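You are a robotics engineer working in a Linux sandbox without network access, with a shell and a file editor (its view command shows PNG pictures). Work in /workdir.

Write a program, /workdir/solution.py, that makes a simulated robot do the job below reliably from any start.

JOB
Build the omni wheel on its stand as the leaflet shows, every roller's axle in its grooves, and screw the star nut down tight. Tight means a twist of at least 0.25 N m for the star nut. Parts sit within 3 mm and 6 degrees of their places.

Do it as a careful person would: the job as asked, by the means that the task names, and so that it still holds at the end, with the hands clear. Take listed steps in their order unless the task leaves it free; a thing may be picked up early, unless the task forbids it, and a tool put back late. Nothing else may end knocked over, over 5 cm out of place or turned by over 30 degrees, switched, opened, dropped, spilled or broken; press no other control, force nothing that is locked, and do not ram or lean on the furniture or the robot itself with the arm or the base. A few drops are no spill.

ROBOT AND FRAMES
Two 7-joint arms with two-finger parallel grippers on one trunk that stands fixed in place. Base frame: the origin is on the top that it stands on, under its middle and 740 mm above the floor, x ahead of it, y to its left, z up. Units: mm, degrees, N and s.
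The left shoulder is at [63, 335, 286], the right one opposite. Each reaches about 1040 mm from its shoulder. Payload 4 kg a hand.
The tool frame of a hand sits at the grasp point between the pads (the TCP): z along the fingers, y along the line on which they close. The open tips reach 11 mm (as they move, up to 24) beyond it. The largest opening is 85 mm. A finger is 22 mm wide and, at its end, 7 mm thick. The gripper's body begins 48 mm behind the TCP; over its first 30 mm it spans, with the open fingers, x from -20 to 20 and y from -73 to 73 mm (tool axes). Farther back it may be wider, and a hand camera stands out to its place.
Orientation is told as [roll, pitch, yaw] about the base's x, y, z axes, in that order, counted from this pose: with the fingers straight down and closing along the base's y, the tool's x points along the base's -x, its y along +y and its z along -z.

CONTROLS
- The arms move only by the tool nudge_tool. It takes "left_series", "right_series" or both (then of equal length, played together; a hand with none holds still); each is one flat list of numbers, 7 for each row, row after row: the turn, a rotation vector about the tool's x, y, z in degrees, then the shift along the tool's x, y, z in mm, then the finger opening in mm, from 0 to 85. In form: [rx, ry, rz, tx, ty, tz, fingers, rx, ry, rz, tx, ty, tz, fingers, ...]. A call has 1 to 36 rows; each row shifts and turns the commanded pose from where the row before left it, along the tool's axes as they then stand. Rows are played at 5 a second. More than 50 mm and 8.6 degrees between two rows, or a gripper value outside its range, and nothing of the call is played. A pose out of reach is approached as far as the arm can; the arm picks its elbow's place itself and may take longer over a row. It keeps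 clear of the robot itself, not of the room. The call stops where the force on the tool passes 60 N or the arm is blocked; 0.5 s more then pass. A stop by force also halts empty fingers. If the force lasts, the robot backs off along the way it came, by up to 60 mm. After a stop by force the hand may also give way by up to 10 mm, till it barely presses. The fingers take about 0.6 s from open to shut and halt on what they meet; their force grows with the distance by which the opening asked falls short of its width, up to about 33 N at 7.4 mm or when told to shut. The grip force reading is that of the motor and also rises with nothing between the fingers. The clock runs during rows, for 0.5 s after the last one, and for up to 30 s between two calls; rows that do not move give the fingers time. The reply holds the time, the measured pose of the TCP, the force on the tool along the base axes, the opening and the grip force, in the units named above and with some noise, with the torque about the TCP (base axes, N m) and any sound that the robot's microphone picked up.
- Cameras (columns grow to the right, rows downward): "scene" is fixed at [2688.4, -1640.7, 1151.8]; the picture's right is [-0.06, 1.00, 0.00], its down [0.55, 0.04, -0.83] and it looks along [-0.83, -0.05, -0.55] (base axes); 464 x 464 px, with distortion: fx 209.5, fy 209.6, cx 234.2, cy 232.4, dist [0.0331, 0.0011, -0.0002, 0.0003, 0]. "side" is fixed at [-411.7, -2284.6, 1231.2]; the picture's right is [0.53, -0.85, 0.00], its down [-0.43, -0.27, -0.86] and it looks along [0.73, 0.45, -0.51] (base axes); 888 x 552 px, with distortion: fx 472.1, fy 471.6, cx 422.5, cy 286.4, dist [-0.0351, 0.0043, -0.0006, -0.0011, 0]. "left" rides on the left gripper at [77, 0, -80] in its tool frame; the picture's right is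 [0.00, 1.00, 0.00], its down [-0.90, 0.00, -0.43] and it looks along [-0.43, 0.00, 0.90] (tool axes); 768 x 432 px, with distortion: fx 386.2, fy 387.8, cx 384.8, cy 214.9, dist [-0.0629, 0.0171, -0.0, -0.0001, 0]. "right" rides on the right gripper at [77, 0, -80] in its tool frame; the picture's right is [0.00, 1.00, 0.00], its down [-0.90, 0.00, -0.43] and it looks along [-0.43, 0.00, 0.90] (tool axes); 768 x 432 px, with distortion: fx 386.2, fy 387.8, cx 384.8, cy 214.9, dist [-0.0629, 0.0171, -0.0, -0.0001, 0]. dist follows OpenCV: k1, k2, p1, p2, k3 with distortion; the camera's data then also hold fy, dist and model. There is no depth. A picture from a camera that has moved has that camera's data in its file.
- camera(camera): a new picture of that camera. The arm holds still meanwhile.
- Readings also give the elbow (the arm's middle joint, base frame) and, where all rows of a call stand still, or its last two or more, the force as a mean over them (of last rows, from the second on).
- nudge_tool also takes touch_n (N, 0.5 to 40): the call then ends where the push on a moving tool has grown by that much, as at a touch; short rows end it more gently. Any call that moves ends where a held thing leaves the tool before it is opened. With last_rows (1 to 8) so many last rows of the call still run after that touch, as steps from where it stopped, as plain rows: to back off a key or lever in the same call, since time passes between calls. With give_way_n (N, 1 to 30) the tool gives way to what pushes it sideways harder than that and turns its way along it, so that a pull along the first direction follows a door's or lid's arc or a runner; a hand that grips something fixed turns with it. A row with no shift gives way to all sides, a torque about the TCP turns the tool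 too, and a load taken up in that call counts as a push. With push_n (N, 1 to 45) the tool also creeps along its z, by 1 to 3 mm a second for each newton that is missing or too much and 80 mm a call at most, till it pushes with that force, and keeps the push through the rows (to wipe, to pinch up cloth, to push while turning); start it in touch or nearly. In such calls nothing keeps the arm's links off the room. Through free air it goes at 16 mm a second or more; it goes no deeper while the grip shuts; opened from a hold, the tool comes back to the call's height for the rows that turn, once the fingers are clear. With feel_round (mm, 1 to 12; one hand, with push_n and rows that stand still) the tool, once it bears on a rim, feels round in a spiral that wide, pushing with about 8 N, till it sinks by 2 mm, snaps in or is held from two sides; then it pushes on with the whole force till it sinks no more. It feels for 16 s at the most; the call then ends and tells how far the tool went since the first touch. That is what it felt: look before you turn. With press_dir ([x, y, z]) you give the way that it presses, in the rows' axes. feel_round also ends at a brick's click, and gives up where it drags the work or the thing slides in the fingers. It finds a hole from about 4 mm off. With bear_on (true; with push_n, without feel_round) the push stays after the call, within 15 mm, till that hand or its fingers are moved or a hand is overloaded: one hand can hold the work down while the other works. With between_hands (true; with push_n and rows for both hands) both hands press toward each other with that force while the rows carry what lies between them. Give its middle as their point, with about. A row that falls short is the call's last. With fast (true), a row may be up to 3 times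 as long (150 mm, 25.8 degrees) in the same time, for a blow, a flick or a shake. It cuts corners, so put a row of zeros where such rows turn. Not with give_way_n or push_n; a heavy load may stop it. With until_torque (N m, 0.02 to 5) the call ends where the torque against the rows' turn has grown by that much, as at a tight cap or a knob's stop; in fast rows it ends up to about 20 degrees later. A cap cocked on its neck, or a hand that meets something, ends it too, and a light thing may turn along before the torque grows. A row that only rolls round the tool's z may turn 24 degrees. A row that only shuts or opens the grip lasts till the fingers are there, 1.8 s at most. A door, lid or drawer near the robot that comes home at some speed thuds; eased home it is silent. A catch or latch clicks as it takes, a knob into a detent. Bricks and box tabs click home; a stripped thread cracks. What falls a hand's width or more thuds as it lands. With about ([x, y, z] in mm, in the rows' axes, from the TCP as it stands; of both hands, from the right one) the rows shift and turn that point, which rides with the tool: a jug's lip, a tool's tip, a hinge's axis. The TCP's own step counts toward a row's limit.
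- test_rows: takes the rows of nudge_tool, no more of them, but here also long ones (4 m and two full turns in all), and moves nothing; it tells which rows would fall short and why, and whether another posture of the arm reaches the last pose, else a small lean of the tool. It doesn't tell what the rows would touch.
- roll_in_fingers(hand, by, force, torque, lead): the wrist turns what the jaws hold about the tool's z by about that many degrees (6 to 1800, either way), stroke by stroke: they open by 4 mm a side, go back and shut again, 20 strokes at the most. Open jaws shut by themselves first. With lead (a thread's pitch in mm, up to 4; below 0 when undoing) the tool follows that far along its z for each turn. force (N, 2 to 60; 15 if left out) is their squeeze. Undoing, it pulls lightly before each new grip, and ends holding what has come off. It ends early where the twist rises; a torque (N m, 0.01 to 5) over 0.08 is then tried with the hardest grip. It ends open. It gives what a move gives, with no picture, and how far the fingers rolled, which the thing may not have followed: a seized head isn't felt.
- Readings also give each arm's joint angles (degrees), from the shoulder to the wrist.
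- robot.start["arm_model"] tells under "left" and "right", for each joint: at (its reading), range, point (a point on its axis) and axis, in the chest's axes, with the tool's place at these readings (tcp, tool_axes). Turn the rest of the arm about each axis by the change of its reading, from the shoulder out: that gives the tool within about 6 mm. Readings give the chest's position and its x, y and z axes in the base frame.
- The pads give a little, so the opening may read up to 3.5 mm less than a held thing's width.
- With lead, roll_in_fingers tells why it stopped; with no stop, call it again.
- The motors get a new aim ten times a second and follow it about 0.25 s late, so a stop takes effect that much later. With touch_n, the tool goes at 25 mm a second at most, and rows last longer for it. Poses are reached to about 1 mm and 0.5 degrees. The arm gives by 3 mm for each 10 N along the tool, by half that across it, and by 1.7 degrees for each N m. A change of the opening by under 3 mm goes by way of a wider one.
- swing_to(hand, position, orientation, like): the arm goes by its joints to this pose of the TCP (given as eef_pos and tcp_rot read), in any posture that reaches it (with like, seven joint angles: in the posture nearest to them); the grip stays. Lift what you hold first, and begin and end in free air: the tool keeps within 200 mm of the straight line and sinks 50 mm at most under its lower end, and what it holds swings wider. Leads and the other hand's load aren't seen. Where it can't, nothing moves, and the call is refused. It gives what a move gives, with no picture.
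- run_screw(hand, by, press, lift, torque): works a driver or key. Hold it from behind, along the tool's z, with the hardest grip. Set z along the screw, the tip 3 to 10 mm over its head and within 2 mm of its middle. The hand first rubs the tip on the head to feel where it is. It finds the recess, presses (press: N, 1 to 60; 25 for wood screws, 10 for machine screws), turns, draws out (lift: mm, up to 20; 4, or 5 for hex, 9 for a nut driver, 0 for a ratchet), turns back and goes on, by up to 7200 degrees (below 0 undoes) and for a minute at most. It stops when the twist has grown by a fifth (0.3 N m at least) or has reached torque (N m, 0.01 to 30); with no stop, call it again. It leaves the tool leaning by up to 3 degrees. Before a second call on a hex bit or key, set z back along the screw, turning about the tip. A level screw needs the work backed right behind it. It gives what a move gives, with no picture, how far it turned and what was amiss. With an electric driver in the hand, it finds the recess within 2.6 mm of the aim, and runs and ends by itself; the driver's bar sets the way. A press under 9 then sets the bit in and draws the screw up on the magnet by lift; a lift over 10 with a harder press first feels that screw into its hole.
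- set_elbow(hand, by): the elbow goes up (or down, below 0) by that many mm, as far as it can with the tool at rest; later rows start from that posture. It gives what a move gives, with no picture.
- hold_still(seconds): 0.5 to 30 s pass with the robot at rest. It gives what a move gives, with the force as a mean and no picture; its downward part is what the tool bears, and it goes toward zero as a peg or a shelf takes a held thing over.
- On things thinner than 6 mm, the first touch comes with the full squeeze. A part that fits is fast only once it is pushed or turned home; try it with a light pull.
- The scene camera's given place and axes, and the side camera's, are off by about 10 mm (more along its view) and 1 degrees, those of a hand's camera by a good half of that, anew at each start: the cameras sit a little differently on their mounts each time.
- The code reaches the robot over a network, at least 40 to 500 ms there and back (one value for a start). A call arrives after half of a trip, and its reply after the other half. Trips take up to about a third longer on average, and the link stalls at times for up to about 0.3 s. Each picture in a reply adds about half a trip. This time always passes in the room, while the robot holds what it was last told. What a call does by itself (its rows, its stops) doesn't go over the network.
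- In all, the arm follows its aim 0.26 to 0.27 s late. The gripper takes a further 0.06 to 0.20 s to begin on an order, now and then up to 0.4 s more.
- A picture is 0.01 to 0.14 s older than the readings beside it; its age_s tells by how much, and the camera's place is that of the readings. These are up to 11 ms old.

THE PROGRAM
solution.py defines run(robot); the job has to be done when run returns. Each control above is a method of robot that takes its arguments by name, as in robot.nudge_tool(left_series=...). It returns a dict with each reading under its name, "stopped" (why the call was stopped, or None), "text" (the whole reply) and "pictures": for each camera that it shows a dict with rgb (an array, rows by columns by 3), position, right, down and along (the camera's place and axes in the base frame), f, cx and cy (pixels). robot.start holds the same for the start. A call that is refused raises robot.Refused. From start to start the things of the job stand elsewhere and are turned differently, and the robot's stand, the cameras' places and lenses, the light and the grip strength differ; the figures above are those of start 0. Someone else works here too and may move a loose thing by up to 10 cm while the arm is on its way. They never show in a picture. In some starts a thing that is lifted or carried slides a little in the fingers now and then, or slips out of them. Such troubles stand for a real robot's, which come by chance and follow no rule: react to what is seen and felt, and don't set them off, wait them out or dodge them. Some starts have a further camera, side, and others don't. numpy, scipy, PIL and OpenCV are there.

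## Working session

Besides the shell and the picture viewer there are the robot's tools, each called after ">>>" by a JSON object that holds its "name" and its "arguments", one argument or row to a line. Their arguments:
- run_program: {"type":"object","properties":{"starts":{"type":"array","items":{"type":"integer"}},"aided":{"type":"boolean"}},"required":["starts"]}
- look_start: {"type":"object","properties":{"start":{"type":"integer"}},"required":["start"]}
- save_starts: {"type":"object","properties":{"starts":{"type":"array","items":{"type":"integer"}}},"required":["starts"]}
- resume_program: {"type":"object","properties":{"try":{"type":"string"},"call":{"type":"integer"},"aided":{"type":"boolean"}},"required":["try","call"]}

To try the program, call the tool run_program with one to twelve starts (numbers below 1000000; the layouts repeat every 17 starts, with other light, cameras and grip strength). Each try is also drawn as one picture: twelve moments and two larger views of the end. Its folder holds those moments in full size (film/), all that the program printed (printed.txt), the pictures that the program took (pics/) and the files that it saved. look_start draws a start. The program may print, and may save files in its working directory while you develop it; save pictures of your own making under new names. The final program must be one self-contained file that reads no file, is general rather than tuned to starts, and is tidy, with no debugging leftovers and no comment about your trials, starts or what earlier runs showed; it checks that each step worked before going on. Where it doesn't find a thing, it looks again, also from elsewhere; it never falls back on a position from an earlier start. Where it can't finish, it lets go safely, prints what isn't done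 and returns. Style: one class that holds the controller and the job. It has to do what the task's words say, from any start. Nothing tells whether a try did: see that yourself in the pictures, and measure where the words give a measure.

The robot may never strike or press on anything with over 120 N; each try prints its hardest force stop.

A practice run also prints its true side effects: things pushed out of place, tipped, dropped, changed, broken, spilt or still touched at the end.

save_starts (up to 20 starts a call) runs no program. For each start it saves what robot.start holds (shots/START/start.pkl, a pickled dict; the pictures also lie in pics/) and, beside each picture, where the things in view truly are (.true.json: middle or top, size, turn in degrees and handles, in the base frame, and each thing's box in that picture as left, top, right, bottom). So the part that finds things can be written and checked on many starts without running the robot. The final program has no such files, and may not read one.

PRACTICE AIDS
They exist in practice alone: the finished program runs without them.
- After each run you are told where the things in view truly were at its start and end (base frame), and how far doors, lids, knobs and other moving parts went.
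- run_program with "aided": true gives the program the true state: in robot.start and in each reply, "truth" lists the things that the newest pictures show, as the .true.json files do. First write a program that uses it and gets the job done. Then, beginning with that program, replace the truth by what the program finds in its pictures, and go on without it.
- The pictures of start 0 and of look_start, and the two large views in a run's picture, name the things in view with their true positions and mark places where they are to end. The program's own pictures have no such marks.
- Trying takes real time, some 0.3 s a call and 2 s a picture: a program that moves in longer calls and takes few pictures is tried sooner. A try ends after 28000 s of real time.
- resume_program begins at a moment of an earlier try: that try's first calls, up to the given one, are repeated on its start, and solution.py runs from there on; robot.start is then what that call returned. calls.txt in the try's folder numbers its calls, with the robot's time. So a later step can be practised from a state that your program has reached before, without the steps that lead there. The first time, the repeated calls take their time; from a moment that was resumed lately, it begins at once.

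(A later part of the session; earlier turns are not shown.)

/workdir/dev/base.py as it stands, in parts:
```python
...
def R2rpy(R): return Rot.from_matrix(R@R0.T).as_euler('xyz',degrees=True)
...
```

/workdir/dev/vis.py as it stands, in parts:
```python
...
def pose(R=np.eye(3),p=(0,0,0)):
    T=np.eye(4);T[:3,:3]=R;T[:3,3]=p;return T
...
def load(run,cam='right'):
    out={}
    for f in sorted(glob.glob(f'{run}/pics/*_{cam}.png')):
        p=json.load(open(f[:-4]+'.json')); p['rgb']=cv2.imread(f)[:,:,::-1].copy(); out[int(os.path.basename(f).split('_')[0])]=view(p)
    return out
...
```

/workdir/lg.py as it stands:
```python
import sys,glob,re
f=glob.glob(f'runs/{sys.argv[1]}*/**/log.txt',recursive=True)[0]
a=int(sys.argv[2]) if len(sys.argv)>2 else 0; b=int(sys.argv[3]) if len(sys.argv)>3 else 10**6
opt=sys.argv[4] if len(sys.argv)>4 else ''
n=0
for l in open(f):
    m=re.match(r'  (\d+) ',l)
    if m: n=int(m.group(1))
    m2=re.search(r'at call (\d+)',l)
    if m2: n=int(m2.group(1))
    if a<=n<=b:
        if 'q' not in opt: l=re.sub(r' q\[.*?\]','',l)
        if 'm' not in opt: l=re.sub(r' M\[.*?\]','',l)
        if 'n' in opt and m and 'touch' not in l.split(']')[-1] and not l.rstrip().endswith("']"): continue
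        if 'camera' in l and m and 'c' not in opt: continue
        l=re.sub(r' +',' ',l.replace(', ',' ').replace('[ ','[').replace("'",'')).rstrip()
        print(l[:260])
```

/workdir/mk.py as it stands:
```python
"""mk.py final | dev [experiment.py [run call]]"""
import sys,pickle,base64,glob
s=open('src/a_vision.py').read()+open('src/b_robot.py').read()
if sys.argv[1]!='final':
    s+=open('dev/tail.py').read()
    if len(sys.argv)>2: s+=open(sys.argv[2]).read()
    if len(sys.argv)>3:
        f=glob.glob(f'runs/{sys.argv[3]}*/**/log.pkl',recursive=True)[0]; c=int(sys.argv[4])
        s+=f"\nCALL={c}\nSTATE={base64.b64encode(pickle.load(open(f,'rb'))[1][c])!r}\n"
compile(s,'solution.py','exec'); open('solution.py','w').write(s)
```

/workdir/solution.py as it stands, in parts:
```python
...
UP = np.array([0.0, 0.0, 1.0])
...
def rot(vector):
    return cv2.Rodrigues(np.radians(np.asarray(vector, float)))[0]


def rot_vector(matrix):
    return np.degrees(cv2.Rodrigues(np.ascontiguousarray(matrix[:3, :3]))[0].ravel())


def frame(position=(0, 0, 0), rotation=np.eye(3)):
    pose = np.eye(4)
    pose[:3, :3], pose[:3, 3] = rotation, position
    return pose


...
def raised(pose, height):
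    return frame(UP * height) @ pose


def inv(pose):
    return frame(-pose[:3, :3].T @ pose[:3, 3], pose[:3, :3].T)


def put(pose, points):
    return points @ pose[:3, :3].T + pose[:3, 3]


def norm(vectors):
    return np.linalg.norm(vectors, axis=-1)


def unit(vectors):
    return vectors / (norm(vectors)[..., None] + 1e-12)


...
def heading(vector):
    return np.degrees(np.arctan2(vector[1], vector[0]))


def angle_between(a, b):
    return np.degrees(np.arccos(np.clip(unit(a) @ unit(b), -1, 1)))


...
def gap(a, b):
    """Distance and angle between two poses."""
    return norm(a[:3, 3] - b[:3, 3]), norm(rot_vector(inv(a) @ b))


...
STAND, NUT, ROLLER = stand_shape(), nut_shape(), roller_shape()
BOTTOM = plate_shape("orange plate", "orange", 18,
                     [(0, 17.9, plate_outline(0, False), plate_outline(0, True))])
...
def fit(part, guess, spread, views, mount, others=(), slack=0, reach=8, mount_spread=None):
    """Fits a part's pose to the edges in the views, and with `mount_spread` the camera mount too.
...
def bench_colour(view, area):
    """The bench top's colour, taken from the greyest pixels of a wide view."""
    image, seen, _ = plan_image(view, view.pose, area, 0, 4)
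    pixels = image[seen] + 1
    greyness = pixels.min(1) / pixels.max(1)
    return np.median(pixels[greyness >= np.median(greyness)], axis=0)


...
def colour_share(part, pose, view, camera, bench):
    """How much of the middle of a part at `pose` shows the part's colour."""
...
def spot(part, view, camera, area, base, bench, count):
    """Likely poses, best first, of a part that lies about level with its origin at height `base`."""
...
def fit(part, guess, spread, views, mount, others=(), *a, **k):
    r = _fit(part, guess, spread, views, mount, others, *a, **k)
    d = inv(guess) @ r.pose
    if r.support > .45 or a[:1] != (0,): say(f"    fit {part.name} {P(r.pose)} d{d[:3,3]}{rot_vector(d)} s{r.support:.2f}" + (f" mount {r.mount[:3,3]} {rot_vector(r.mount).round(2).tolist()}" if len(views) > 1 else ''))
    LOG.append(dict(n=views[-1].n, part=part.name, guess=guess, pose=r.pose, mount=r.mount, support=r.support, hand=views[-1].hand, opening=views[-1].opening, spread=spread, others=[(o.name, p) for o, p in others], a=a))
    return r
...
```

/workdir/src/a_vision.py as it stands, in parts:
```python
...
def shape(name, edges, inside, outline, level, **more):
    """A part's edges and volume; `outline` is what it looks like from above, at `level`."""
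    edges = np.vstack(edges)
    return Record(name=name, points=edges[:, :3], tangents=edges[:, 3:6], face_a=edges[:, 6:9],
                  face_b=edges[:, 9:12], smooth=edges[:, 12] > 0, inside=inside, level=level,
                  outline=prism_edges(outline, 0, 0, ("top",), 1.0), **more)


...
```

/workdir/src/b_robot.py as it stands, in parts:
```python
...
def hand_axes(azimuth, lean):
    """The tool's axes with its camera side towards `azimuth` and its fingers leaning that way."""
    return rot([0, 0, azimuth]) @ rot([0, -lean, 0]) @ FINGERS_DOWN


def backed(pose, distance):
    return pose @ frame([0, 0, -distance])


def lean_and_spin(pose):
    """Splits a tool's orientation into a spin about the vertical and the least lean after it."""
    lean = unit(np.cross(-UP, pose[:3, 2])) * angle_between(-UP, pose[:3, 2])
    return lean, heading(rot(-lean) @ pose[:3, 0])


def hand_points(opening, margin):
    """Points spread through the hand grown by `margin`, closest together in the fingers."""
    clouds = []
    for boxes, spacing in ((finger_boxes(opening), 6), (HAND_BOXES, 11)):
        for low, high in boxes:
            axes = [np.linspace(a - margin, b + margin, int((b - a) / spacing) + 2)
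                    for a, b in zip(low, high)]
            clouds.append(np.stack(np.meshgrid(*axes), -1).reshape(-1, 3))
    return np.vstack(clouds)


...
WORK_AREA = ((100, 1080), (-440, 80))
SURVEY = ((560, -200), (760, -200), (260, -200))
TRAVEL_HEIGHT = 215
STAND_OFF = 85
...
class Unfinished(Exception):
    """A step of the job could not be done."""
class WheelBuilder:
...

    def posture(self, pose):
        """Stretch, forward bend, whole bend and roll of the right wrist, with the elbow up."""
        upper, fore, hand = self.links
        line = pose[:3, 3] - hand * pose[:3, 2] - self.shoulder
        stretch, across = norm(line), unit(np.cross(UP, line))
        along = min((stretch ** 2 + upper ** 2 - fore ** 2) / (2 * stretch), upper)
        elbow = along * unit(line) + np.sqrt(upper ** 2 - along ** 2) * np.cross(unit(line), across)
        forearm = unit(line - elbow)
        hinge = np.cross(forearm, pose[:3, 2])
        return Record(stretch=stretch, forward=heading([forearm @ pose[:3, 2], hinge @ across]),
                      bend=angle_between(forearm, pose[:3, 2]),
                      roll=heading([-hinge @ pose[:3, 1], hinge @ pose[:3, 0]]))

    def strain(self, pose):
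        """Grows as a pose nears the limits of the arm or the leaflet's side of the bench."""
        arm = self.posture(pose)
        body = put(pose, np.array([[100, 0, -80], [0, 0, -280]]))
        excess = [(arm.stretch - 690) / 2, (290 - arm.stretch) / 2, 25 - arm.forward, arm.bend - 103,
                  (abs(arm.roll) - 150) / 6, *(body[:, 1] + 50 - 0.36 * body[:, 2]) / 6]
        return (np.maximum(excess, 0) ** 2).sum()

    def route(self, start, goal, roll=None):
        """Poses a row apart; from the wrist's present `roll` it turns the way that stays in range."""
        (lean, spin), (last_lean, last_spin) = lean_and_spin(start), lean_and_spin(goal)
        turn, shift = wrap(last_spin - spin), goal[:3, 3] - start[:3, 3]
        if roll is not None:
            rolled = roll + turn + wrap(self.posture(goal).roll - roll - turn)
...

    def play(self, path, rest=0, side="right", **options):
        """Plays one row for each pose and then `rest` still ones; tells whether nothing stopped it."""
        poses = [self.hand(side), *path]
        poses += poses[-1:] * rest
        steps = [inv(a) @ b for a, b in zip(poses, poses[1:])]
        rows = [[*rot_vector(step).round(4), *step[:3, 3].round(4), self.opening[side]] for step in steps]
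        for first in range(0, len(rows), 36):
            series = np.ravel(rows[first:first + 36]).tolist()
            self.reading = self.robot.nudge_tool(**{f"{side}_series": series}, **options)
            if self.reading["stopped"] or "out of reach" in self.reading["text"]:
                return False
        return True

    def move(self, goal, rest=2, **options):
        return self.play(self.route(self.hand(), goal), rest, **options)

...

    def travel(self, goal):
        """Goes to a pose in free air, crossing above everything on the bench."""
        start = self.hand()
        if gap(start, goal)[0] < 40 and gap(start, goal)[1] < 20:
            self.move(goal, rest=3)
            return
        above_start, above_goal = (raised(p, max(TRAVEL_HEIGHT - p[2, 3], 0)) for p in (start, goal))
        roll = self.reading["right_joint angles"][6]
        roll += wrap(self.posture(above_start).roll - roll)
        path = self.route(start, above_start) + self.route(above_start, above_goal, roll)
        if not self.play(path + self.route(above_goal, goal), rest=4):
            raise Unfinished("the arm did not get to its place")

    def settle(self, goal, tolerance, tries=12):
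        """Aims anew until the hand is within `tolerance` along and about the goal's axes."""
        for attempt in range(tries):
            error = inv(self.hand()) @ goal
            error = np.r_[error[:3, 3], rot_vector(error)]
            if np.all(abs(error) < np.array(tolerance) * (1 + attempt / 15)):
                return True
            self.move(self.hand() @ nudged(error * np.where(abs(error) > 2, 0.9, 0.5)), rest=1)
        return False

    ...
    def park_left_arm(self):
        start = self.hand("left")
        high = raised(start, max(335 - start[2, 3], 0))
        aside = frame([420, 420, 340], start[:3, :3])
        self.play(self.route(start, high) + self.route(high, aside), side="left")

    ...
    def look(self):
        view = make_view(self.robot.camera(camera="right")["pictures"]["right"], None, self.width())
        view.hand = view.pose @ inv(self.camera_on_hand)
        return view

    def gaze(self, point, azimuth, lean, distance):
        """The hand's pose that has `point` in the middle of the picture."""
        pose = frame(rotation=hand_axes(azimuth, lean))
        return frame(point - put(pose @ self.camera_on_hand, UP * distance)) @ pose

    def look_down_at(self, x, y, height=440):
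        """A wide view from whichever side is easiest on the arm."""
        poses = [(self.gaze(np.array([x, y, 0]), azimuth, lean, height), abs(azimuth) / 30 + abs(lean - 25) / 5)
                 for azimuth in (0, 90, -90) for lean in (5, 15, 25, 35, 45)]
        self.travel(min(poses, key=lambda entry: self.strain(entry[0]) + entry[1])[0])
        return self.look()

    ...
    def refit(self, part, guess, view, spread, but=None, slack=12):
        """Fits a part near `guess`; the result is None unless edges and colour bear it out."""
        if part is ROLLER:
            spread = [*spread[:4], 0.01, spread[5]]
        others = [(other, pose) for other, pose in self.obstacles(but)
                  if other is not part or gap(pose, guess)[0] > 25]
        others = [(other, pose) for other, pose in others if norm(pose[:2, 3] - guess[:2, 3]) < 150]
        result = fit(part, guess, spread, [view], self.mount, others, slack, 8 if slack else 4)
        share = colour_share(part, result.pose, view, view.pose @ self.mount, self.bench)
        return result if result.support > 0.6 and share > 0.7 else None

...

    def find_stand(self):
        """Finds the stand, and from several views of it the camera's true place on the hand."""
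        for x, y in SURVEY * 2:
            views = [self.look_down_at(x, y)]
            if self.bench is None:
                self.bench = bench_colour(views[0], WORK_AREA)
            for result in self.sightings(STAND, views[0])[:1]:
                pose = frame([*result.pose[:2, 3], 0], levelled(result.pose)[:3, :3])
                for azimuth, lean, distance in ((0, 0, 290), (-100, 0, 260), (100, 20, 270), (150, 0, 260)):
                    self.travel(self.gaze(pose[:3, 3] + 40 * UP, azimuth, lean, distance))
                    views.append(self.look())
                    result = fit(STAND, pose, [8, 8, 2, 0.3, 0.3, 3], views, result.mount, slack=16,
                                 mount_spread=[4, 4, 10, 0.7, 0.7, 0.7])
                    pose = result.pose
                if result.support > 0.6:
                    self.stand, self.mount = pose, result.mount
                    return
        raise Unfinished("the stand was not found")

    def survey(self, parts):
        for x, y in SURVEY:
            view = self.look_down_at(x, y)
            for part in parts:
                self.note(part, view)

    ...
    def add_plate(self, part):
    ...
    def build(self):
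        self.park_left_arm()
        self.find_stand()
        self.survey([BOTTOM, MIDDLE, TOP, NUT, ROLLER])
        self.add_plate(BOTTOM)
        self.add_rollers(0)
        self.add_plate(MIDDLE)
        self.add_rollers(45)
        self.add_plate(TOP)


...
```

```bash
cd /workdir; python3 lg.py 009_start0 42 60 | head -22; python3 lg.py 009_start7 0 17 | grep 'fit stand' ; python3 lg.py 009_start7 18 60 q | grep -v 'fit roller\|fit star' | head -22; grep -o 'out of reach.*' runs/009_start7/log.txt; python3 ov.py 009_start0 54:orange 54:roller 48 && echo ok
```

```text
 fit orange plate [509.8 -137.7 41.5] h90.0 t0.2 d[-0. -0.4 0.6][-0.3 0.3 -0.1] s0.98
add_rollers [0] at call 42
add_roller [orange plate 0] at call 42
fetch [roller] at call 42
 43 nudge32 t96.1 [301.8 -173.9 130.0] [1.4 10.0 91.2] F[-0.6 0.8 0.8] w76.1 [the left upper arm leant on something up to 15 N hardest press of base trunk or arm so far: 44 N stops so far: 1]
 fit roller [304.3 -188.3 29.3] h89.0 t0.1 d[-0.5 -1.4 -2.4][-1.6 -0. -1.9] s0.84
grasp [roller ] at call 44
 45 nudge3 t97.6 [306.5 -178.8 75.9] [0.0 10.1 89.1] F[-1.1 0.2 0.8] w76.1 [the left upper arm leant on something up to 17 N hardest press of base trunk or arm so far: 44 N stops so far: 1]
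 46 nudge1 {touch_n: 6} t99.4 [303.6 -184.7 43.7] [-0.5 10.2 88.6] F[0.7 0.3 0.2] w76.1 [the left upper arm leant on something up to 15 N hardest press of base trunk or arm so far: 44 N stops so far: 1]
 47 nudge2 t100.4 [304.4 -184.7 43.5] [-0.2 9.9 88.9] F[-0.2 -0.4 -0.8] w76.1 [the left upper arm leant on something up to 15 N hardest press of base trunk or arm so far: 44 N stops so far: 1]
 48 nudge2 t101.4 [304.7 -185.1 43.3] [-0.1 9.9 88.9] F[0.5 0.1 0.0] w76.1 [the left upper arm leant on something up to 12 N hardest press of base trunk or arm so far: 44 N stops so far: 1]
 49 nudge2 t102.3 [304.6 -185.2 43.3] [-0.1 9.9 88.9] F[0.1 0.7 0.1] w76.1 [the left upper arm leant on something up to 11 N hardest press of base trunk or arm so far: 44 N stops so far: 1]
 50 nudge3 t103.9 [304.5 -185.1 43.4] [-0.2 9.9 88.9] F[-0.6 -0.1 0.2] w62.2 [the left upper arm leant on something up to 12 N hardest press of base trunk or arm so far: 44 N stops so far: 1]
 51 nudge7 t105.9 [304.1 -174.0 144.4] [-0.2 9.9 88.9] F[0.0 0.3 0.5] w62.2 [the left upper arm leant on something up to 15 N hardest press of base trunk or arm so far: 44 N stops so far: 1]
 fit roller [303.9 -177.3 129.9] h-91.1 t9.8 d[0.4 0.1 -0.4][-0.4 -0. -0.1] s0.90
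grasp -> True
 53 nudge32 t113.1 [509.8 -90.9 126.9] [-0.4 -0.2 -89.6] F[-0.3 -0.3 0.0] w62.2 [the left upper arm leant on something up to 19 N hardest press of base trunk or arm so far: 44 N stops so far: 1]
 fit roller [509.4 -89.9 111.6] h90.1 t0.2 d[-0.1 0. -0. ][-0. -0. -0.2] s0.86
 fit orange plate [510.1 -137.6 41.4] h90.0 t0.1 d[0.1 -0.3 -0.1][0. -0.1 0.1] s0.74
Traceback (most recent call last):
 File "solution.py" line 963 in run
 else: _run(Spy(robot))
survey [] at call 23
 24 nudge25 t71.9 [525.3 -200.7 336.6] [-0.2 25.3 -179.9] F[0.9 0.4 -0.1] w85.1 q[29 7 10 99 9 50 -24] [hardest press of base trunk or arm so far: 38 N stops so far: 1]
 fit orange plate [505.4 -313.2 0.8] h6.8 t0.4 d[-0.8 -1.1 -4.2][-0.4 -0.1 -1.1] s0.93
 fit white plate [748.2 -90. 10. ] h17.4 t0.2 d[-2.3 -1.5 5. ][-0.2 0. 1.7] s0.86
 fit yellow plate [704.7 -281.3 9.9] h57.8 t0.6 d[-0.1 1.5 4.9][-0.6 -0.2 -1.2] s0.83
 26 nudge11 t79.2 [726.7 -200.8 334.4] [0.2 24.8 179.8] F[0.1 0.1 0.8] w85.1 q[19 35 12 59 -2 63 -11] [hardest press of base trunk or arm so far: 38 N stops so far: 1]
 fit white plate [748.1 -90.7 11. ] h17.5 t0.4 d[-0.1 -0.7 6. ][-0.4 0.2 1.7] s0.82
 fit yellow plate [703.8 -281.4 10.9] h57.7 t0.5 d[0.4 0.5 5.9][0.4 0.2 -1.3] s0.89
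 28 nudge18 t86.0 [225.6 -205.2 335.4] [0.0 25.1 -179.7] F[-0.9 0.8 0.9] w85.1 q[42 -27 -15 124 15 68 -60] [the left upper arm leant on something up to 5 N hardest press of base trunk or arm so far: 38 N stops so far: 1]
add_plate [orange plate] at call 29
fetch [orange plate ] at call 29
 30 nudge22 t96.0 [512.2 -361.5 100.3] [0.3 29.5 -83.2] F[0.2 -0.1 -0.4] w74.2 q[118 -79 91 95 52 75 68] [hardest press of base trunk or arm so far: 38 N stops so far: 1]
 fit orange plate [505. -312.6 -0.1] h6.7 t0.1 d[-0.3 0.6 -1. ][0.4 -0. -0. ] s0.99
grasp [orange plate ] at call 31
 32 nudge3 t97.7 [507.8 -334.2 55.9] [-0.1 30.0 -83.2] F[-0.3 0.2 -1.0] w74.3 q[120 -83 94 98 56 70 64] [hardest press of base trunk or arm so far: 38 N stops so far: 1]
 33 nudge1 {touch_n: 6} t99.7 [506.1 -319.7 26.7] [-0.2 30.0 -83.3] F[0.3 0.7 -0.5] w74.0 q[122 -85 97 100 59 67 63] [hardest press of base trunk or arm so far: 38 N stops so far: 1]
out of reach, approached as far as the arm can: row 24 (row 24: joint 1 at its end (1 is at the shoulder); short by 6.0 mm and 4.0 degrees)', 'hardest press of base, trunk or arm so far: 38 N', 'stops so far: 1']Traceback (most recent call last):
  File "/workdir/ov.py", line 26, in <module>
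    e=es[int(a[2]) if len(a)>2 else 0]
      ~~^^^^^^^^^^^^^^^^^^^^^^^^^^^^^^
IndexError: list index out of range
```

```bash
cd /workdir; head -1 runs/009_start0/log.txt | cut -c150-600; head -1 runs/009_start7/log.txt | cut -c150-600; ls runs/009_start0/film; python3 - <<'E'
import cv2,glob,numpy as np
fs=sorted(glob.glob('/workdir/runs/009_start0/film/*'))
im=cv2.imread(fs[2]); print(im.shape)
a=cv2.imread('/workdir/start0/pics/000_side.png'); b=cv2.imread('/workdir/runs/009_start0/film.png'); print(a.shape,b.shape)
cv2.imwrite('/workdir/view/a.png',cv2.resize(b,None,fx=1300/b.shape[1],fy=1300/b.shape[1],interpolation=cv2.INTER_AREA))
E
```

```text
 11 (left hand): the arm was blocked (upper arm on something outside); the commanded pose is now the measured one ['the left upper arm leant on something, up to 55 N', 'hardest press of base, trunk or arm so far: 44 N', 'stops so far: 1', 'stopped in row 11 (left hand): the arm was blocked (upper arm on something outside); the commanded pose is now the measured one']
 (left hand): the arm was blocked (upper arm on something outside); the commanded pose is now the measured one ['the left upper arm leant on something, up to 46 N', 'hardest press of base, trunk or arm so far: 38 N', 'stops so far: 1', 'stopped in row 11 (left hand): the arm was blocked (upper arm on something outside); the commanded pose is now the measured one']
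00_0s.png
01_10s.png
02_26s.png
03_36s.png
04_43s.png
05_61s.png
06_66s.png
07_78s.png
08_83s.png
09_96s.png
10_113s.png
11_113s.png
(400, 640, 3)
(552, 888, 3) (1000, 1280, 3)
```

View /workdir/view/a.png

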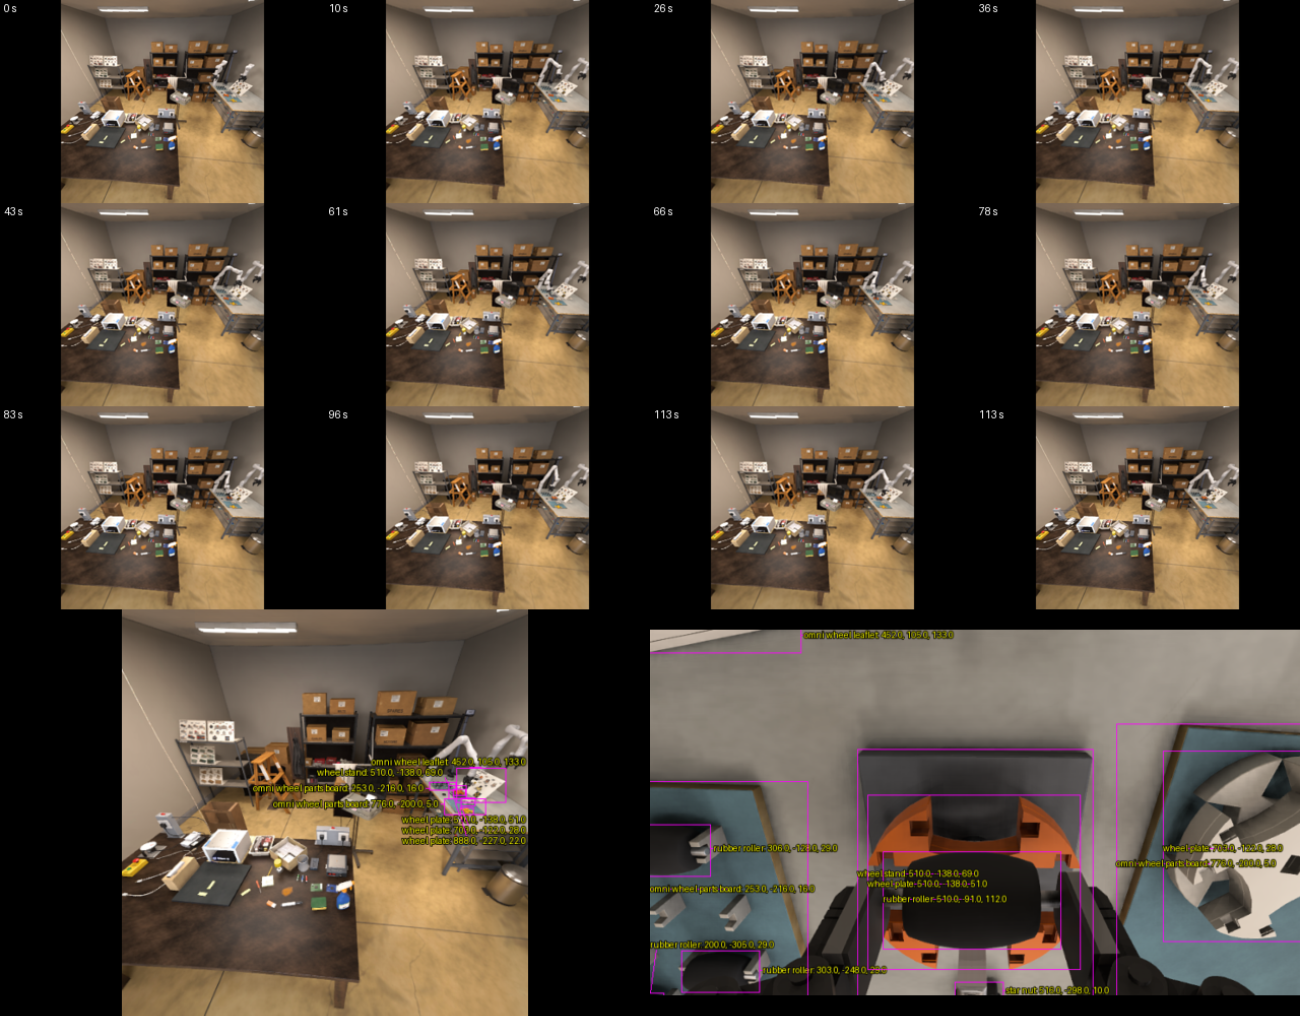

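```bash
cd /workdir; python3 - <<'E'
import cv2,json,numpy as np
a=cv2.imread('start0/pics/000_side.png'); c=json.load(open('start0/pics/000_side.json'))
def px(p):
    d=np.array(p)-c['position']; z=d@c['along']; return int(c['cx']+c['f']*(d@c['right'])/z),int(c['cy']+c['f']*(d@c['down'])/z)
print(px([63,335,286]),px([500,-200,0]),px([500,500,0]))
u,v=px([300,100,200]); u0=max(u-150,0); v0=max(v-110,0)
cv2.imwrite('view/a.png',cv2.resize(a[v0:v0+220,u0:u0+300],None,fx=3,fy=3,interpolation=cv2.INTER_CUBIC))
E
grep -h "^left t" runs/00[2-7]*/printed.txt | cut -c1-260 | head; sed -n 1,3p runs/009_start0/log.txt | cut -c1-100
```

```text
(-38, 263) (151, 307) (75, 270)
left t 3.0 want [450. 300. 450.] [0. 0. 0.] got [452.2 297.3 450. ] [0.0, 0.0, 0.0] F [0.1, 0.5, -1.1] w 85.3 stop None []
left t 2.1 to [480.  46. 420.] [0. 0. 0.] err [ 0.1 -0.6  0.7] [0. 0. 0.] F [-1.1, 0.2, 0.6] w 85.3 q [24.9, 30.1, -20.7, 46.9, 10.5, 104.4, 139.7] None ["left joints allow a turn about the tool's z of: [40.0, -340.0]"]
left t 4.7 to [500. 330. 430.] [0. 0. 0.] err [-1.5 -1.2 -1. ] [0. 0. 0.] F [0.0, -0.5, -0.1] w 85.3 q [-10.6, 18.8, -16.9, 62.2, 5.4, 99.7, 175.5] None ["left joints allow a turn about the tool's z of: [0.0, -360.0]"]
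left t 1.7 to [543.  -6. 420.] [0. 0. 0.] err [ -0.8  -0.3 -10.8] [-0.2 -0.2 -0. ] F [0.1, 0.9, 0.2] w 85.3 q [34.8, 47.2, 0.1, 14.8, -0.1, 117.7, 145.2] None ['left hand out of reach, approached as far as the arm can: row 3 (row 3: joint 6 at its end (1 is at
left t 4.6 to [500. 330. 430.] [-0.2 -0.2  0. ] err [-1.1 -1.8 -0.5] [0. 0. 0.] F [-0.4, -0.2, 0.4] w 85.3 q [-10.9, 18.7, -17.3, 62.2, 5.4, 99.6, 175.4] None ["left joints allow a turn about the tool's z of: [0.0, -360.0]"]
left t 1.8 to [543.  -6. 420.] [0. 0. 0.] err [ -0.5  -0.4 -10.6] [-0.2 -0.2 -0.1] F [0.2, 0.9, 0.4] w 85.3 q [34.5, 47.5, -2.0, 14.4, 1.6, 117.9, 145.0] None ['left hand out of reach, approached as far as the arm can: row 3 (row 3: joint 6 at its end (1 is at
left t 3.7 to [480. 150. 440.] [-0.2 -0.2 -0.1] err [1.  1.3 1.3] [0.  0.1 0.1] F [-0.4, -0.2, 0.5] w 85.3 q [22.0, 20.9, -1.3, 55.8, 0.4, 103.1, 156.9] None ["left joints allow a turn about the tool's z of: [20.0, -360.0]"]
left t 9.8 to [523.5 -45.5 423.7] [-62.4   7.1 -13.3] err [-2.2  0.2  0.7] [0.1 0.1 0.1] F [-0.4, -0.2, -0.9] w 85.3 q [-5.4, 39.9, -35.2, 64.8, -41.6, 77.7, 175.1] None ["left joints allow a turn about the tool's z of: [0.0, -360.0]"]
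left t 26.8 to [480. 300. 440.] [0. 0. 0.] err [-3.7  0.8  6.7] [-0.2 -0.   0.1] F [0.3, 0.1, -1.0] w 85.3 q [-10.1, 16.3, -21.0, 62.7, 5.7, 101.9, 171.0] None ["left joints allow a turn about the tool's z of: [0.0, -360.0]"]
left t 1.6 to [543.  -6. 420.] [0. 0. 0.] err [ -1.   -0.2 -10.7] [-0.1  0.   0. ] F [0.1, 0.5, -1.1] w 85.3 q [34.1, 47.7, -4.6, 14.1, 3.8, 118.2, 144.6] None ['left hand out of reach, approached as far as the arm can: row 3 (row 3: joint 6 at its end (1 is a
  1 nudge12  t3.2 [464.6, -567.2, 308.7] [0.0, 0.0, 0.0] F[0.3, -0.2, 0.0] M[0.03, -0.01, 0.03] w85.
find_stand [] at call 1
  2 nudge29  t9.6 [528.0, -197.8, 337.1] [0.0, 25.2, -179.8] F[0.7, -0.1, -0.3] M[0.0, -0.01, -0.03]
```

View /workdir/view/a.png

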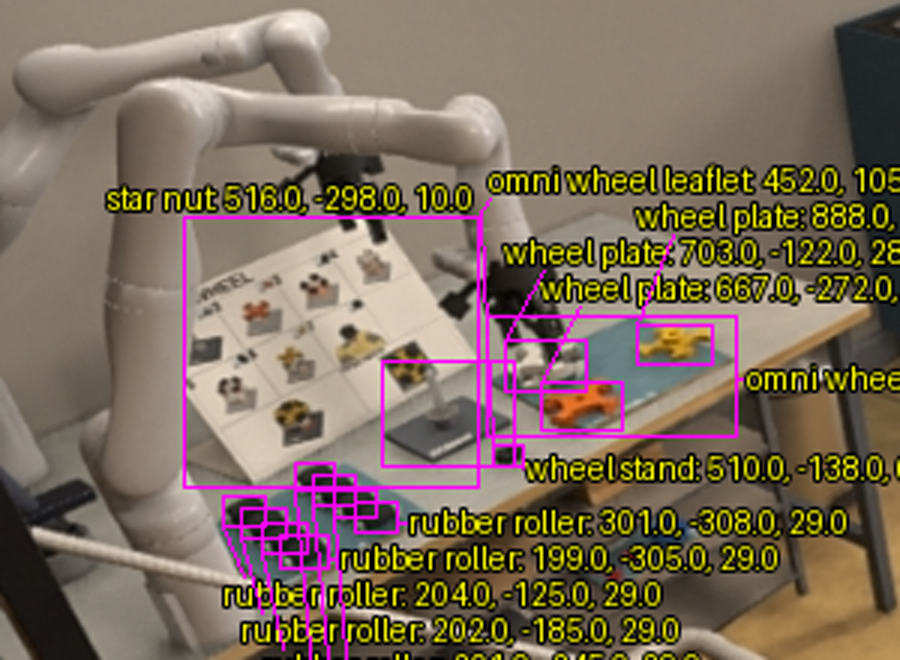

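```bash
cd /workdir; python3 ov.py 009_start7 3:stand 19:stand 21:stand && echo ok
```

```text
ok
```

View /workdir/view/a.png

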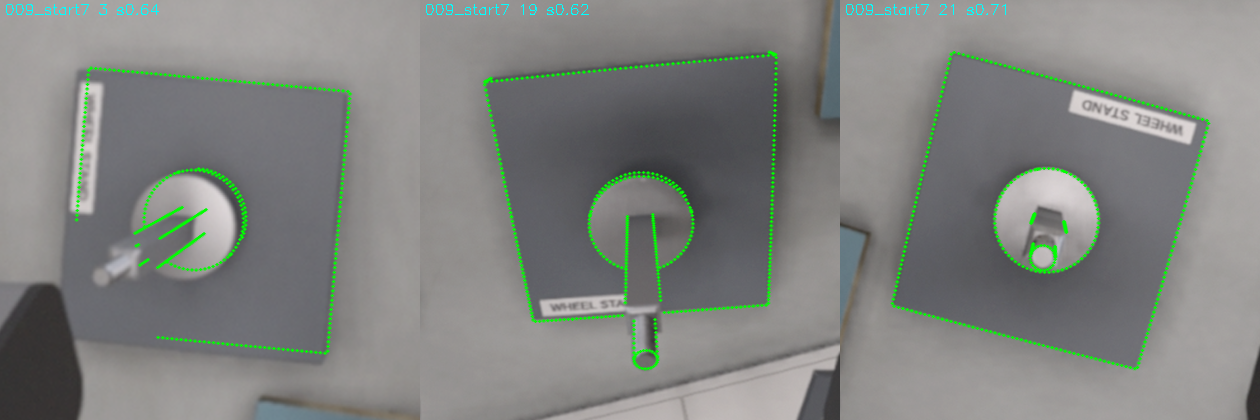

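```bash
cd /workdir; python3 - <<'E'
s=open('src/b_robot.py').read()
a=s.index('    def posture(self'); b=s.index('    def play(self')
s=s[:a]+'''    def posture(self, pose):
        """The right arm's joint angles at a pose, with the elbow up, and how far it is stretched."""
        upper, fore, hand = self.links
        line = pose[:3, 3] - hand * pose[:3, 2] - self.shoulder
        stretch, across = norm(line), unit(np.cross(UP, line))
        along = min((stretch ** 2 + upper ** 2 - fore ** 2) / (2 * stretch), upper)
        elbow = along * unit(line) + np.sqrt(upper ** 2 - along ** 2) * np.cross(unit(line), across)
        forearm = unit(line - elbow)
        hinge = np.cross(forearm, pose[:3, 2])
        joints = [heading(line), heading([elbow @ UP, np.cross(UP, elbow) @ across]), 0.0,
                  angle_between(elbow, forearm),
                  heading([hinge @ across, np.cross(across, hinge) @ forearm]),
                  angle_between(forearm, pose[:3, 2]),
                  heading([-hinge @ pose[:3, 1], hinge @ pose[:3, 0]])]
        return np.array(joints), stretch

    def strain(self, pose):
        """Grows as a pose nears the limits of the arm or the leaflet's side of the bench."""
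        joints, stretch = self.posture(pose)
        twist, bend, roll = abs(joints[4:])
        body = put(pose, np.array([[100, 0, -80], [0, 0, -280]]))
        excess = [(stretch - 690) / 2, (290 - stretch) / 2, 22 - bend, bend - 103, (twist - 65) / 4,
                  (roll - 150) / 6, *(body[:, 1] + 20 - 0.36 * body[:, 2]) / 6]
        return (np.maximum(excess, 0) ** 2).sum()

'''+s[b:]
s=s.replace('self.route(','route(')
a=s.index('def lean_and_spin'); b=s.index('def hand_points')
s=s[:a]+'''def route(start, goal):
    """Poses on the straight way to a goal, no more than a row apart."""
    shift, turn = goal[:3, 3] - start[:3, 3], rot_vector(inv(start) @ goal)
    count = int(max(norm(shift) / 42, norm(turn) / 8)) + 1
    return [frame(start[:3, 3] + share * shift, start[:3, :3] @ rot(share * turn))
            for share in np.arange(1, count + 1) / count]


'''+s[b:]
a=s.index('    def travel(self'); b=s.index('    def settle(self')
s=s[:a]+'''    def travel(self, goal):
        """Goes to a pose in free air, crossing above everything on the bench."""
        distance, angle = gap(self.hand(), goal)
        if distance > 40 or angle > 20:
            start, above = (raised(pose, max(TRAVEL_HEIGHT - pose[2, 3], 0)) for pose in (self.hand(), goal))
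            if start[2, 3] > self.hand()[2, 3] + 10:
                self.move(start, rest=0)
            self.reading = self.robot.swing_to(
                hand="right", position=above[:3, 3].tolist(), orientation=euler_angles(above),
                like=np.clip(self.posture(above)[0], -170, 170).tolist())
        if not self.move(goal, rest=3):
            raise Unfinished("the arm did not get to its place")

'''+s[b:]
s=s.replace('''def backed(''','''def euler_angles(pose):
    """Roll, pitch and yaw of a tool, as the robot tells them."""
    axes = pose[:3, :3] * [-1, 1, -1]
    return [float(heading(axes[2, :0:-1])), float(-np.degrees(np.arcsin(axes[2, 0]))),
            float(heading(axes[:, 0]))]


def backed(''')
s=s.replace("aside = frame([420, 420, 340], start[:3, :3])","aside = frame([480, 260, 370], hand_axes(130, 0))")
s=s.replace('''        share = colour_share(part, result.pose, view, view.pose @ self.mount, self.bench)
        return result if result.support > 0.6 and share > 0.7 else None''','''        if part.colour == "black" and colour_share(part, result.pose, view, view.pose @ self.mount,
                                                   self.bench) < 0.7:
            return None
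        return result if result.support > 0.6 else None''')
a=s.index('    def find_stand(self'); b=s.index('    def survey(self')
s=s[:a]+'''    def calibrate(self, part, pose, views, stations, others=()):
        """Fits a part and the camera's true place on the hand to views from several sides."""
        result = Record(pose=pose, mount=self.mount)
        for azimuth, lean, distance in stations:
            self.travel(self.gaze(put(result.pose, UP * 30), azimuth, lean, distance))
            views = views + [self.look()]
            for slack in (30, 4):
                result = fit(part, result.pose, [6, 6, 1, 0.3, 0.3, 3], views, result.mount, others, slack,
                             mount_spread=[3, 3, 5, 0.5, 0.5, 0.5])
        return result

    def find_stand(self):
        """Finds the stand with a camera whose place on the hand is at first known only roughly."""
        for x, y in SURVEY * 2:
            view = self.look_down_at(x, y)
            if self.bench is None:
                self.bench = bench_colour(view, WORK_AREA)
            mounts = [frame(UP * forward) for forward in range(-24, 25, 8)]
            fits = [fit(STAND, guess, [5, 5, 2, 0.5, 0.5, 4], [view], mount, reach=5) for mount in mounts
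                    for guess in spot(STAND, view, view.pose @ mount, WORK_AREA, 0, self.bench, 1)]
            best = max(fits, key=lambda result: result.support, default=None)
            if best is not None and best.support > 0.5:
                self.mount = best.mount
                result = self.calibrate(STAND, best.pose, [view], ((0, 0, 300), (-100, 0, 280), (110, 20, 280)))
                if result.support > 0.6:
                    self.stand, self.mount = result.pose, result.mount
                    return
        raise Unfinished("the stand was not found")

'''+s[b:]
s=s.replace('''        self.add_plate(BOTTOM)
''','''        self.add_plate(BOTTOM)
        plate = self.built[-1]
        result = self.calibrate(BOTTOM, plate.pose, [], ((110, 25, 200), (20, 0, 210), (-90, 0, 210), (150, 0, 210)),
                                [(STAND, self.stand)])
        plate.pose, self.mount = result.pose, result.mount
''')
s=s.replace("SURVEY = ((560, -200), (760, -200), (260, -200))","SURVEY = ((560, -200), (760, -200), (270, -210))")
s=s.replace("TRAVEL_HEIGHT = 215","TRAVEL_HEIGHT = 225")
open('src/b_robot.py','w').write(s)
E
python3 mk.py final; cat > dev/t3.py <<'E'
import sys,pickle; sys.path[:0]=['/workdir','/workdir/dev']
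from solution import *; from kin import Kin; import base
np.set_printoptions(precision=1,suppress=True,linewidth=170)
st=pickle.load(open('/workdir/shots/0/start.pkl','rb'))
b=WheelBuilder(Record(start=st)); K=Kin(st,'right')
for p in (frame([510,-140,100],hand_axes(100,30)),frame([200,-300,42],hand_axes(-90,45)),frame([900,-100,30],hand_axes(20,40)),frame([500,-100,200],hand_axes(-150,0))):
    q,s=b.posture(p); t,R,_,_=K.fk(q); print(q,s.round(),t-p[:3,3],rot_vector(R.T@p[:3,:3]),b.strain(p).round(1),np.array(euler_angles(p)),base.R2rpy(p[:3,:3]))
E
python3 dev/t3.py
```

```text
[  5.1  40.5   0.   98.6  39.8  51.2 123.2] 486.0 [  28.  -300.7   -0.2] [-33.9  51.9  49.8] 0.0 [  0.  30. -80.] [  0.  30. -80.]
[ 61.   46.6   0.  136.2 -30.4  42.5 178. ] 292.0 [-185.8  108.6   -0. ] [ 41.1  -1.5 -44.8] 21.7 [ 0. 45. 90.] [ 0. 45. 90.]
[14.4 71.6  0.  47.3  9.9 21.6 13.6] 675.0 [  9.9 -31.6  -0.2] [ 7.1  1.7 18.4] 0.2 [   0.   40. -160.] [   0.   40. -160.]
[  28.1   31.     0.    84.9    0.    64.1 -178.1] 547.0 [ 0.   6.4 -0.1] [-0. -0. -0.] 21.9 [ 0.  0. 30.] [ 0.  0. 30.]
```

```bash
cd /workdir; sed -i 's/np.cross(across, hinge) @ forearm/np.cross(hinge, across) @ forearm/' src/b_robot.py; python3 mk.py final; python3 dev/t3.py; python3 mk.py dev
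```

```text
[  5.1  40.5   0.   98.6 -39.8  51.2 123.2] 486.0 [0.7 6.5 0.1] [-0.  0. -0.] 0.0 [  0.  30. -80.] [  0.  30. -80.]
[ 61.   46.6   0.  136.2  30.4  42.5 178. ] 292.0 [-0.5  5.7  0. ] [-0. -0.  0.] 21.7 [ 0. 45. 90.] [ 0. 45. 90.]
[14.4 71.6  0.  47.3 -9.9 21.6 13.6] 675.0 [ 0.3  6.4 -0.1] [ 0.  0. -0.] 0.2 [   0.   40. -160.] [   0.   40. -160.]
[  28.1   31.     0.    84.9   -0.    64.1 -178.1] 547.0 [ 0.   6.4 -0.1] [-0. -0. -0.] 21.9 [ 0.  0. 30.] [ 0.  0. 30.]
```

>>> {"name": "run_program", "arguments": {
  "starts": [0,7,3,9]
}}

```text
start 0: the program ran to its end; ended at 585 s after 338 calls; force stops 0; side effects: none; picture: runs/010_start0/film.png
truly, at the start (base frame, mm): wheel stand middle [510.0, -138.0, 69.0], turned 0.0 degrees; rubber roller middle [204.0, -125.0, 29.0], turned -1.0 degrees; rubber roller middle [202.0, -185.0, 29.0], turned -1.0 degrees; rubber roller middle [201.0, -245.0, 29.0], turned -1.0 degrees; rubber roller middle [199.0, -305.0, 29.0], turned -1.0 degrees; rubber roller middle [306.0, -128.0, 29.0], turned -1.0 degrees; rubber roller middle [304.0, -188.0, 29.0], turned -1.0 degrees; rubber roller middle [303.0, -248.0, 29.0], turned -1.0 degrees; rubber roller middle [301.0, -308.0, 29.0], turned -1.0 degrees; wheel plate middle [667.0, -272.0, 19.0], turned -21.0 degrees; wheel plate middle [703.0, -122.0, 28.0], turned -8.0 degrees; wheel plate middle [888.0, -227.0, 22.0], turned -23.0 degrees; star nut middle [516.0, -298.0, 10.0], turned 107.0 degrees; omni wheel leaflet middle [452.0, 105.0, 133.0], turned 9.0 degrees; omni wheel parts board middle [776.0, -200.0, 5.0], turned -2.0 degrees
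truly, at the end (base frame, mm): wheel stand middle [510.0, -138.0, 69.0], turned 0.0 degrees; rubber roller middle [542.0, -105.0, 92.0], turned 135.0 degrees; rubber roller middle [477.0, -105.0, 92.0], turned -135.0 degrees; rubber roller middle [477.0, -170.0, 92.0], turned -44.0 degrees; rubber roller middle [542.0, -170.0, 92.0], turned 45.0 degrees; rubber roller middle [511.0, -92.0, 56.0], turned 0.0 degrees; rubber roller middle [510.0, -184.0, 56.0], turned 0.0 degrees; rubber roller middle [465.0, -139.0, 56.0], turned -90.0 degrees; rubber roller middle [556.0, -138.0, 56.0], turned 90.0 degrees; wheel plate middle [510.0, -138.0, 51.0], turned 0.0 degrees; wheel plate middle [510.0, -138.0, 78.0], turned -90.0 degrees; wheel plate middle [510.0, -138.0, 108.0], turned -90.0 degrees; star nut middle [516.0, -298.0, 10.0], turned 107.0 degrees; omni wheel leaflet middle [452.0, 105.0, 133.0], turned 9.0 degrees; omni wheel parts board middle [251.0, -216.0, 16.0], turned -1.0 degrees; omni wheel parts board middle [776.0, -200.0, 5.0], turned -2.0 degrees
truly, parts that move: brown mailer left lid wing turns from 90 (shut) to 0 (open) degrees: 0 at the start, 0 to 0 on the way, 0 at the end; brown mailer left front ear turns from 90 (shut) to 0 (open) degrees: -0 at the start, -0 to -0 on the way, -0 at the end
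calls 338 real 1083 cpu 54

start 7: the program ran to its end; ended at 153 s after 52 calls; force stops 0; side effects: omni inner is still touched; picture: runs/010_start7/film.png
truly, at the start (base frame, mm): wheel stand middle [491.0, -84.0, 69.0], turned 176.0 degrees; rubber roller middle [230.0, -128.0, 29.0], turned -7.0 degrees; rubber roller middle [223.0, -188.0, 29.0], turned -7.0 degrees; rubber roller middle [215.0, -247.0, 29.0], turned -7.0 degrees; rubber roller middle [207.0, -307.0, 29.0], turned -7.0 degrees; rubber roller middle [331.0, -141.0, 29.0], turned -7.0 degrees; rubber roller middle [324.0, -201.0, 29.0], turned -7.0 degrees; rubber roller middle [316.0, -260.0, 29.0], turned -7.0 degrees; rubber roller middle [308.0, -320.0, 29.0], turned -7.0 degrees; wheel plate middle [505.0, -312.0, 9.0], turned -83.0 degrees; wheel plate middle [748.0, -89.0, 28.0], turned 17.0 degrees; wheel plate middle [704.0, -280.0, 22.0], turned 148.0 degrees; star nut middle [883.0, -288.0, 20.0], turned 36.0 degrees; omni wheel leaflet middle [470.0, 149.0, 133.0], turned 9.0 degrees; omni wheel parts board middle [269.0, -223.0, 16.0], turned -7.0 degrees; green main board middle [510.0, 32.0, -176.0], turned 90.0 degrees
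truly, at the end (base frame, mm): wheel stand middle [491.0, -84.0, 69.0], turned 176.0 degrees; rubber roller middle [230.0, -128.0, 29.0], turned -7.0 degrees; rubber roller middle [223.0, -188.0, 29.0], turned -7.0 degrees; rubber roller middle [215.0, -247.0, 29.0], turned -7.0 degrees; rubber roller middle [207.0, -307.0, 29.0], turned -7.0 degrees; rubber roller middle [331.0, -141.0, 29.0], turned -7.0 degrees; rubber roller middle [324.0, -201.0, 29.0], turned -7.0 degrees; rubber roller middle [316.0, -260.0, 29.0], turned -7.0 degrees; rubber roller middle [308.0, -320.0, 29.0], turned -7.0 degrees; wheel plate middle [509.0, -352.0, 211.0], turned -83.0 degrees; wheel plate middle [748.0, -89.0, 28.0], turned 17.0 degrees; wheel plate middle [704.0, -280.0, 22.0], turned 148.0 degrees; star nut middle [883.0, -288.0, 20.0], turned 36.0 degrees; omni wheel leaflet middle [470.0, 149.0, 133.0], turned 9.0 degrees; omni wheel parts board middle [269.0, -223.0, 16.0], turned -7.0 degrees; omni wheel parts board middle [780.0, -185.0, 5.0], turned -5.0 degrees
Traceback (most recent call last):
  File "solution.py", line 979, in run
    else: _run(Spy(robot))
          ~~~~^^^^^^^^^^^^
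  File "solution.py", line 918, in run
    WheelBuilder(robot).build()
    ~~~~~~~~~~~~~~~~~~~~~~~~~^^
  File "solution.py", line 906, in build
    self.add_plate(BOTTOM)
    ~~~~~~~~~~~~~~^^^^^^^^
  File "solution.py", line 967, in g
    r = f(self, *a, **k)
  File "solution.py", line 859, in add_plate
    self.travel(hand_for(square_on, STUD_TOP + 15))
    ~~~~~~~~~~~^^^^^^^^^^^^^^^^^^^^^^^^^^^^^^^^^^^^
  File "solution.py", line 618, in travel
    self.reading = self.robot.swing_to(
                   ~~~~~~~~~~~~~~~~~~~^
  File "solution.py", line 932, in g
    r = f(**kw); N[0] += 1
Refused: it found no way there; nothing moved

calls 51 real 223 cpu 28

start 3: the program ran to its end; ended at 621 s after 300 calls; force stops 0; side effects: none; picture: runs/010_start3/film.png
truly, at the start (base frame, mm): wheel stand middle [493.0, -291.0, 69.0], turned -162.0 degrees; rubber roller middle [203.0, -127.0, 29.0], turned 5.0 degrees; rubber roller middle [208.0, -187.0, 29.0], turned 5.0 degrees; rubber roller middle [213.0, -246.0, 29.0], turned 5.0 degrees; rubber roller middle [218.0, -306.0, 29.0], turned 5.0 degrees; rubber roller middle [304.0, -118.0, 29.0], turned 5.0 degrees; rubber roller middle [310.0, -178.0, 29.0], turned 5.0 degrees; rubber roller middle [315.0, -238.0, 29.0], turned 5.0 degrees; rubber roller middle [320.0, -297.0, 29.0], turned 5.0 degrees; wheel plate middle [681.0, -292.0, 19.0], turned -169.0 degrees; wheel plate middle [648.0, -116.0, 28.0], turned 174.0 degrees; wheel plate middle [820.0, -101.0, 22.0], turned 102.0 degrees; star nut middle [900.0, -252.0, 20.0], turned 125.0 degrees; omni wheel leaflet middle [462.0, 89.0, 133.0], turned 4.0 degrees; omni wheel parts board middle [776.0, -212.0, 5.0], turned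 6.0 degrees; omni wheel parts board middle [261.0, -211.0, 16.0], turned 5.0 degrees
truly, at the end (base frame, mm): wheel stand middle [493.0, -291.0, 69.0], turned -161.0 degrees; rubber roller middle [512.0, -249.0, 92.0], turned 154.0 degrees; rubber roller middle [452.0, -270.0, 92.0], turned -116.0 degrees; rubber roller middle [473.0, -333.0, 92.0], turned -26.0 degrees; rubber roller middle [534.0, -311.0, 92.0], turned 64.0 degrees; rubber roller middle [535.0, -276.0, 56.0], turned -72.0 degrees; rubber roller middle [449.0, -305.0, 56.0], turned -71.0 degrees; rubber roller middle [478.0, -248.0, 56.0], turned -161.0 degrees; rubber roller middle [508.0, -335.0, 56.0], turned 19.0 degrees; wheel plate middle [492.0, -291.0, 51.0], turned -161.0 degrees; wheel plate middle [493.0, -291.0, 78.0], turned 109.0 degrees; wheel plate middle [493.0, -291.0, 108.0], turned -161.0 degrees; star nut middle [900.0, -252.0, 20.0], turned 125.0 degrees; omni wheel leaflet middle [462.0, 89.0, 133.0], turned 4.0 degrees; omni wheel parts board middle [261.0, -231.0, 16.0], turned 6.0 degrees; omni wheel parts board middle [776.0, -212.0, 5.0], turned 6.0 degrees
calls 300 real 1147 cpu 52

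start 9: the program ran to its end; ended at 603 s after 330 calls; force stops 0; side effects: none; picture: runs/010_start9/film.png
truly, at the start (base frame, mm): wheel stand middle [515.0, -91.0, 69.0], turned -73.0 degrees; rubber roller middle [196.0, -93.0, 29.0], turned 2.0 degrees; rubber roller middle [197.0, -153.0, 29.0], turned 2.0 degrees; rubber roller middle [199.0, -213.0, 29.0], turned 2.0 degrees; rubber roller middle [200.0, -273.0, 29.0], turned 2.0 degrees; rubber roller middle [298.0, -90.0, 29.0], turned 2.0 degrees; rubber roller middle [299.0, -150.0, 29.0], turned 2.0 degrees; rubber roller middle [301.0, -210.0, 29.0], turned 2.0 degrees; rubber roller middle [302.0, -270.0, 29.0], turned 2.0 degrees; wheel plate middle [711.0, -311.0, 19.0], turned 42.0 degrees; wheel plate middle [713.0, -131.0, 28.0], turned 4.0 degrees; wheel plate middle [855.0, -31.0, 22.0], turned -10.0 degrees; star nut middle [966.0, -211.0, 11.0], turned 35.0 degrees; omni wheel leaflet middle [554.0, 151.0, 133.0], turned 1.0 degrees; omni wheel parts board middle [249.0, -181.0, 16.0], turned 2.0 degrees
truly, at the end (base frame, mm): wheel stand middle [515.0, -91.0, 69.0], turned -73.0 degrees; rubber roller middle [476.0, -69.0, 92.0], turned -118.0 degrees; rubber roller middle [538.0, -51.0, 92.0], turned 151.0 degrees; rubber roller middle [493.0, -132.0, 92.0], turned -29.0 degrees; rubber roller middle [556.0, -113.0, 92.0], turned 61.0 degrees; rubber roller middle [503.0, -46.0, 56.0], turned 17.0 degrees; rubber roller middle [471.0, -104.0, 56.0], turned 107.0 degrees; rubber roller middle [529.0, -136.0, 56.0], turned 17.0 degrees; rubber roller middle [559.0, -77.0, 56.0], turned 107.0 degrees; wheel plate middle [515.0, -91.0, 51.0], turned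 107.0 degrees; wheel plate middle [516.0, -91.0, 78.0], turned 16.0 degrees; wheel plate middle [516.0, -91.0, 108.0], turned -74.0 degrees; star nut middle [966.0, -211.0, 11.0], turned 35.0 degrees; omni wheel leaflet middle [554.0, 151.0, 133.0], turned 1.0 degrees; omni wheel parts board middle [249.0, -181.0, 16.0], turned 2.0 degrees; omni wheel parts board middle [799.0, -192.0, 5.0], turned 10.0 degrees
truly, parts that move: brown mailer left inner wall turns from 90 (shut) to 0 (open) degrees: 0 at the start, 0 to 0 on the way, 0 at the end
calls 330 real 1088 cpu 60
```

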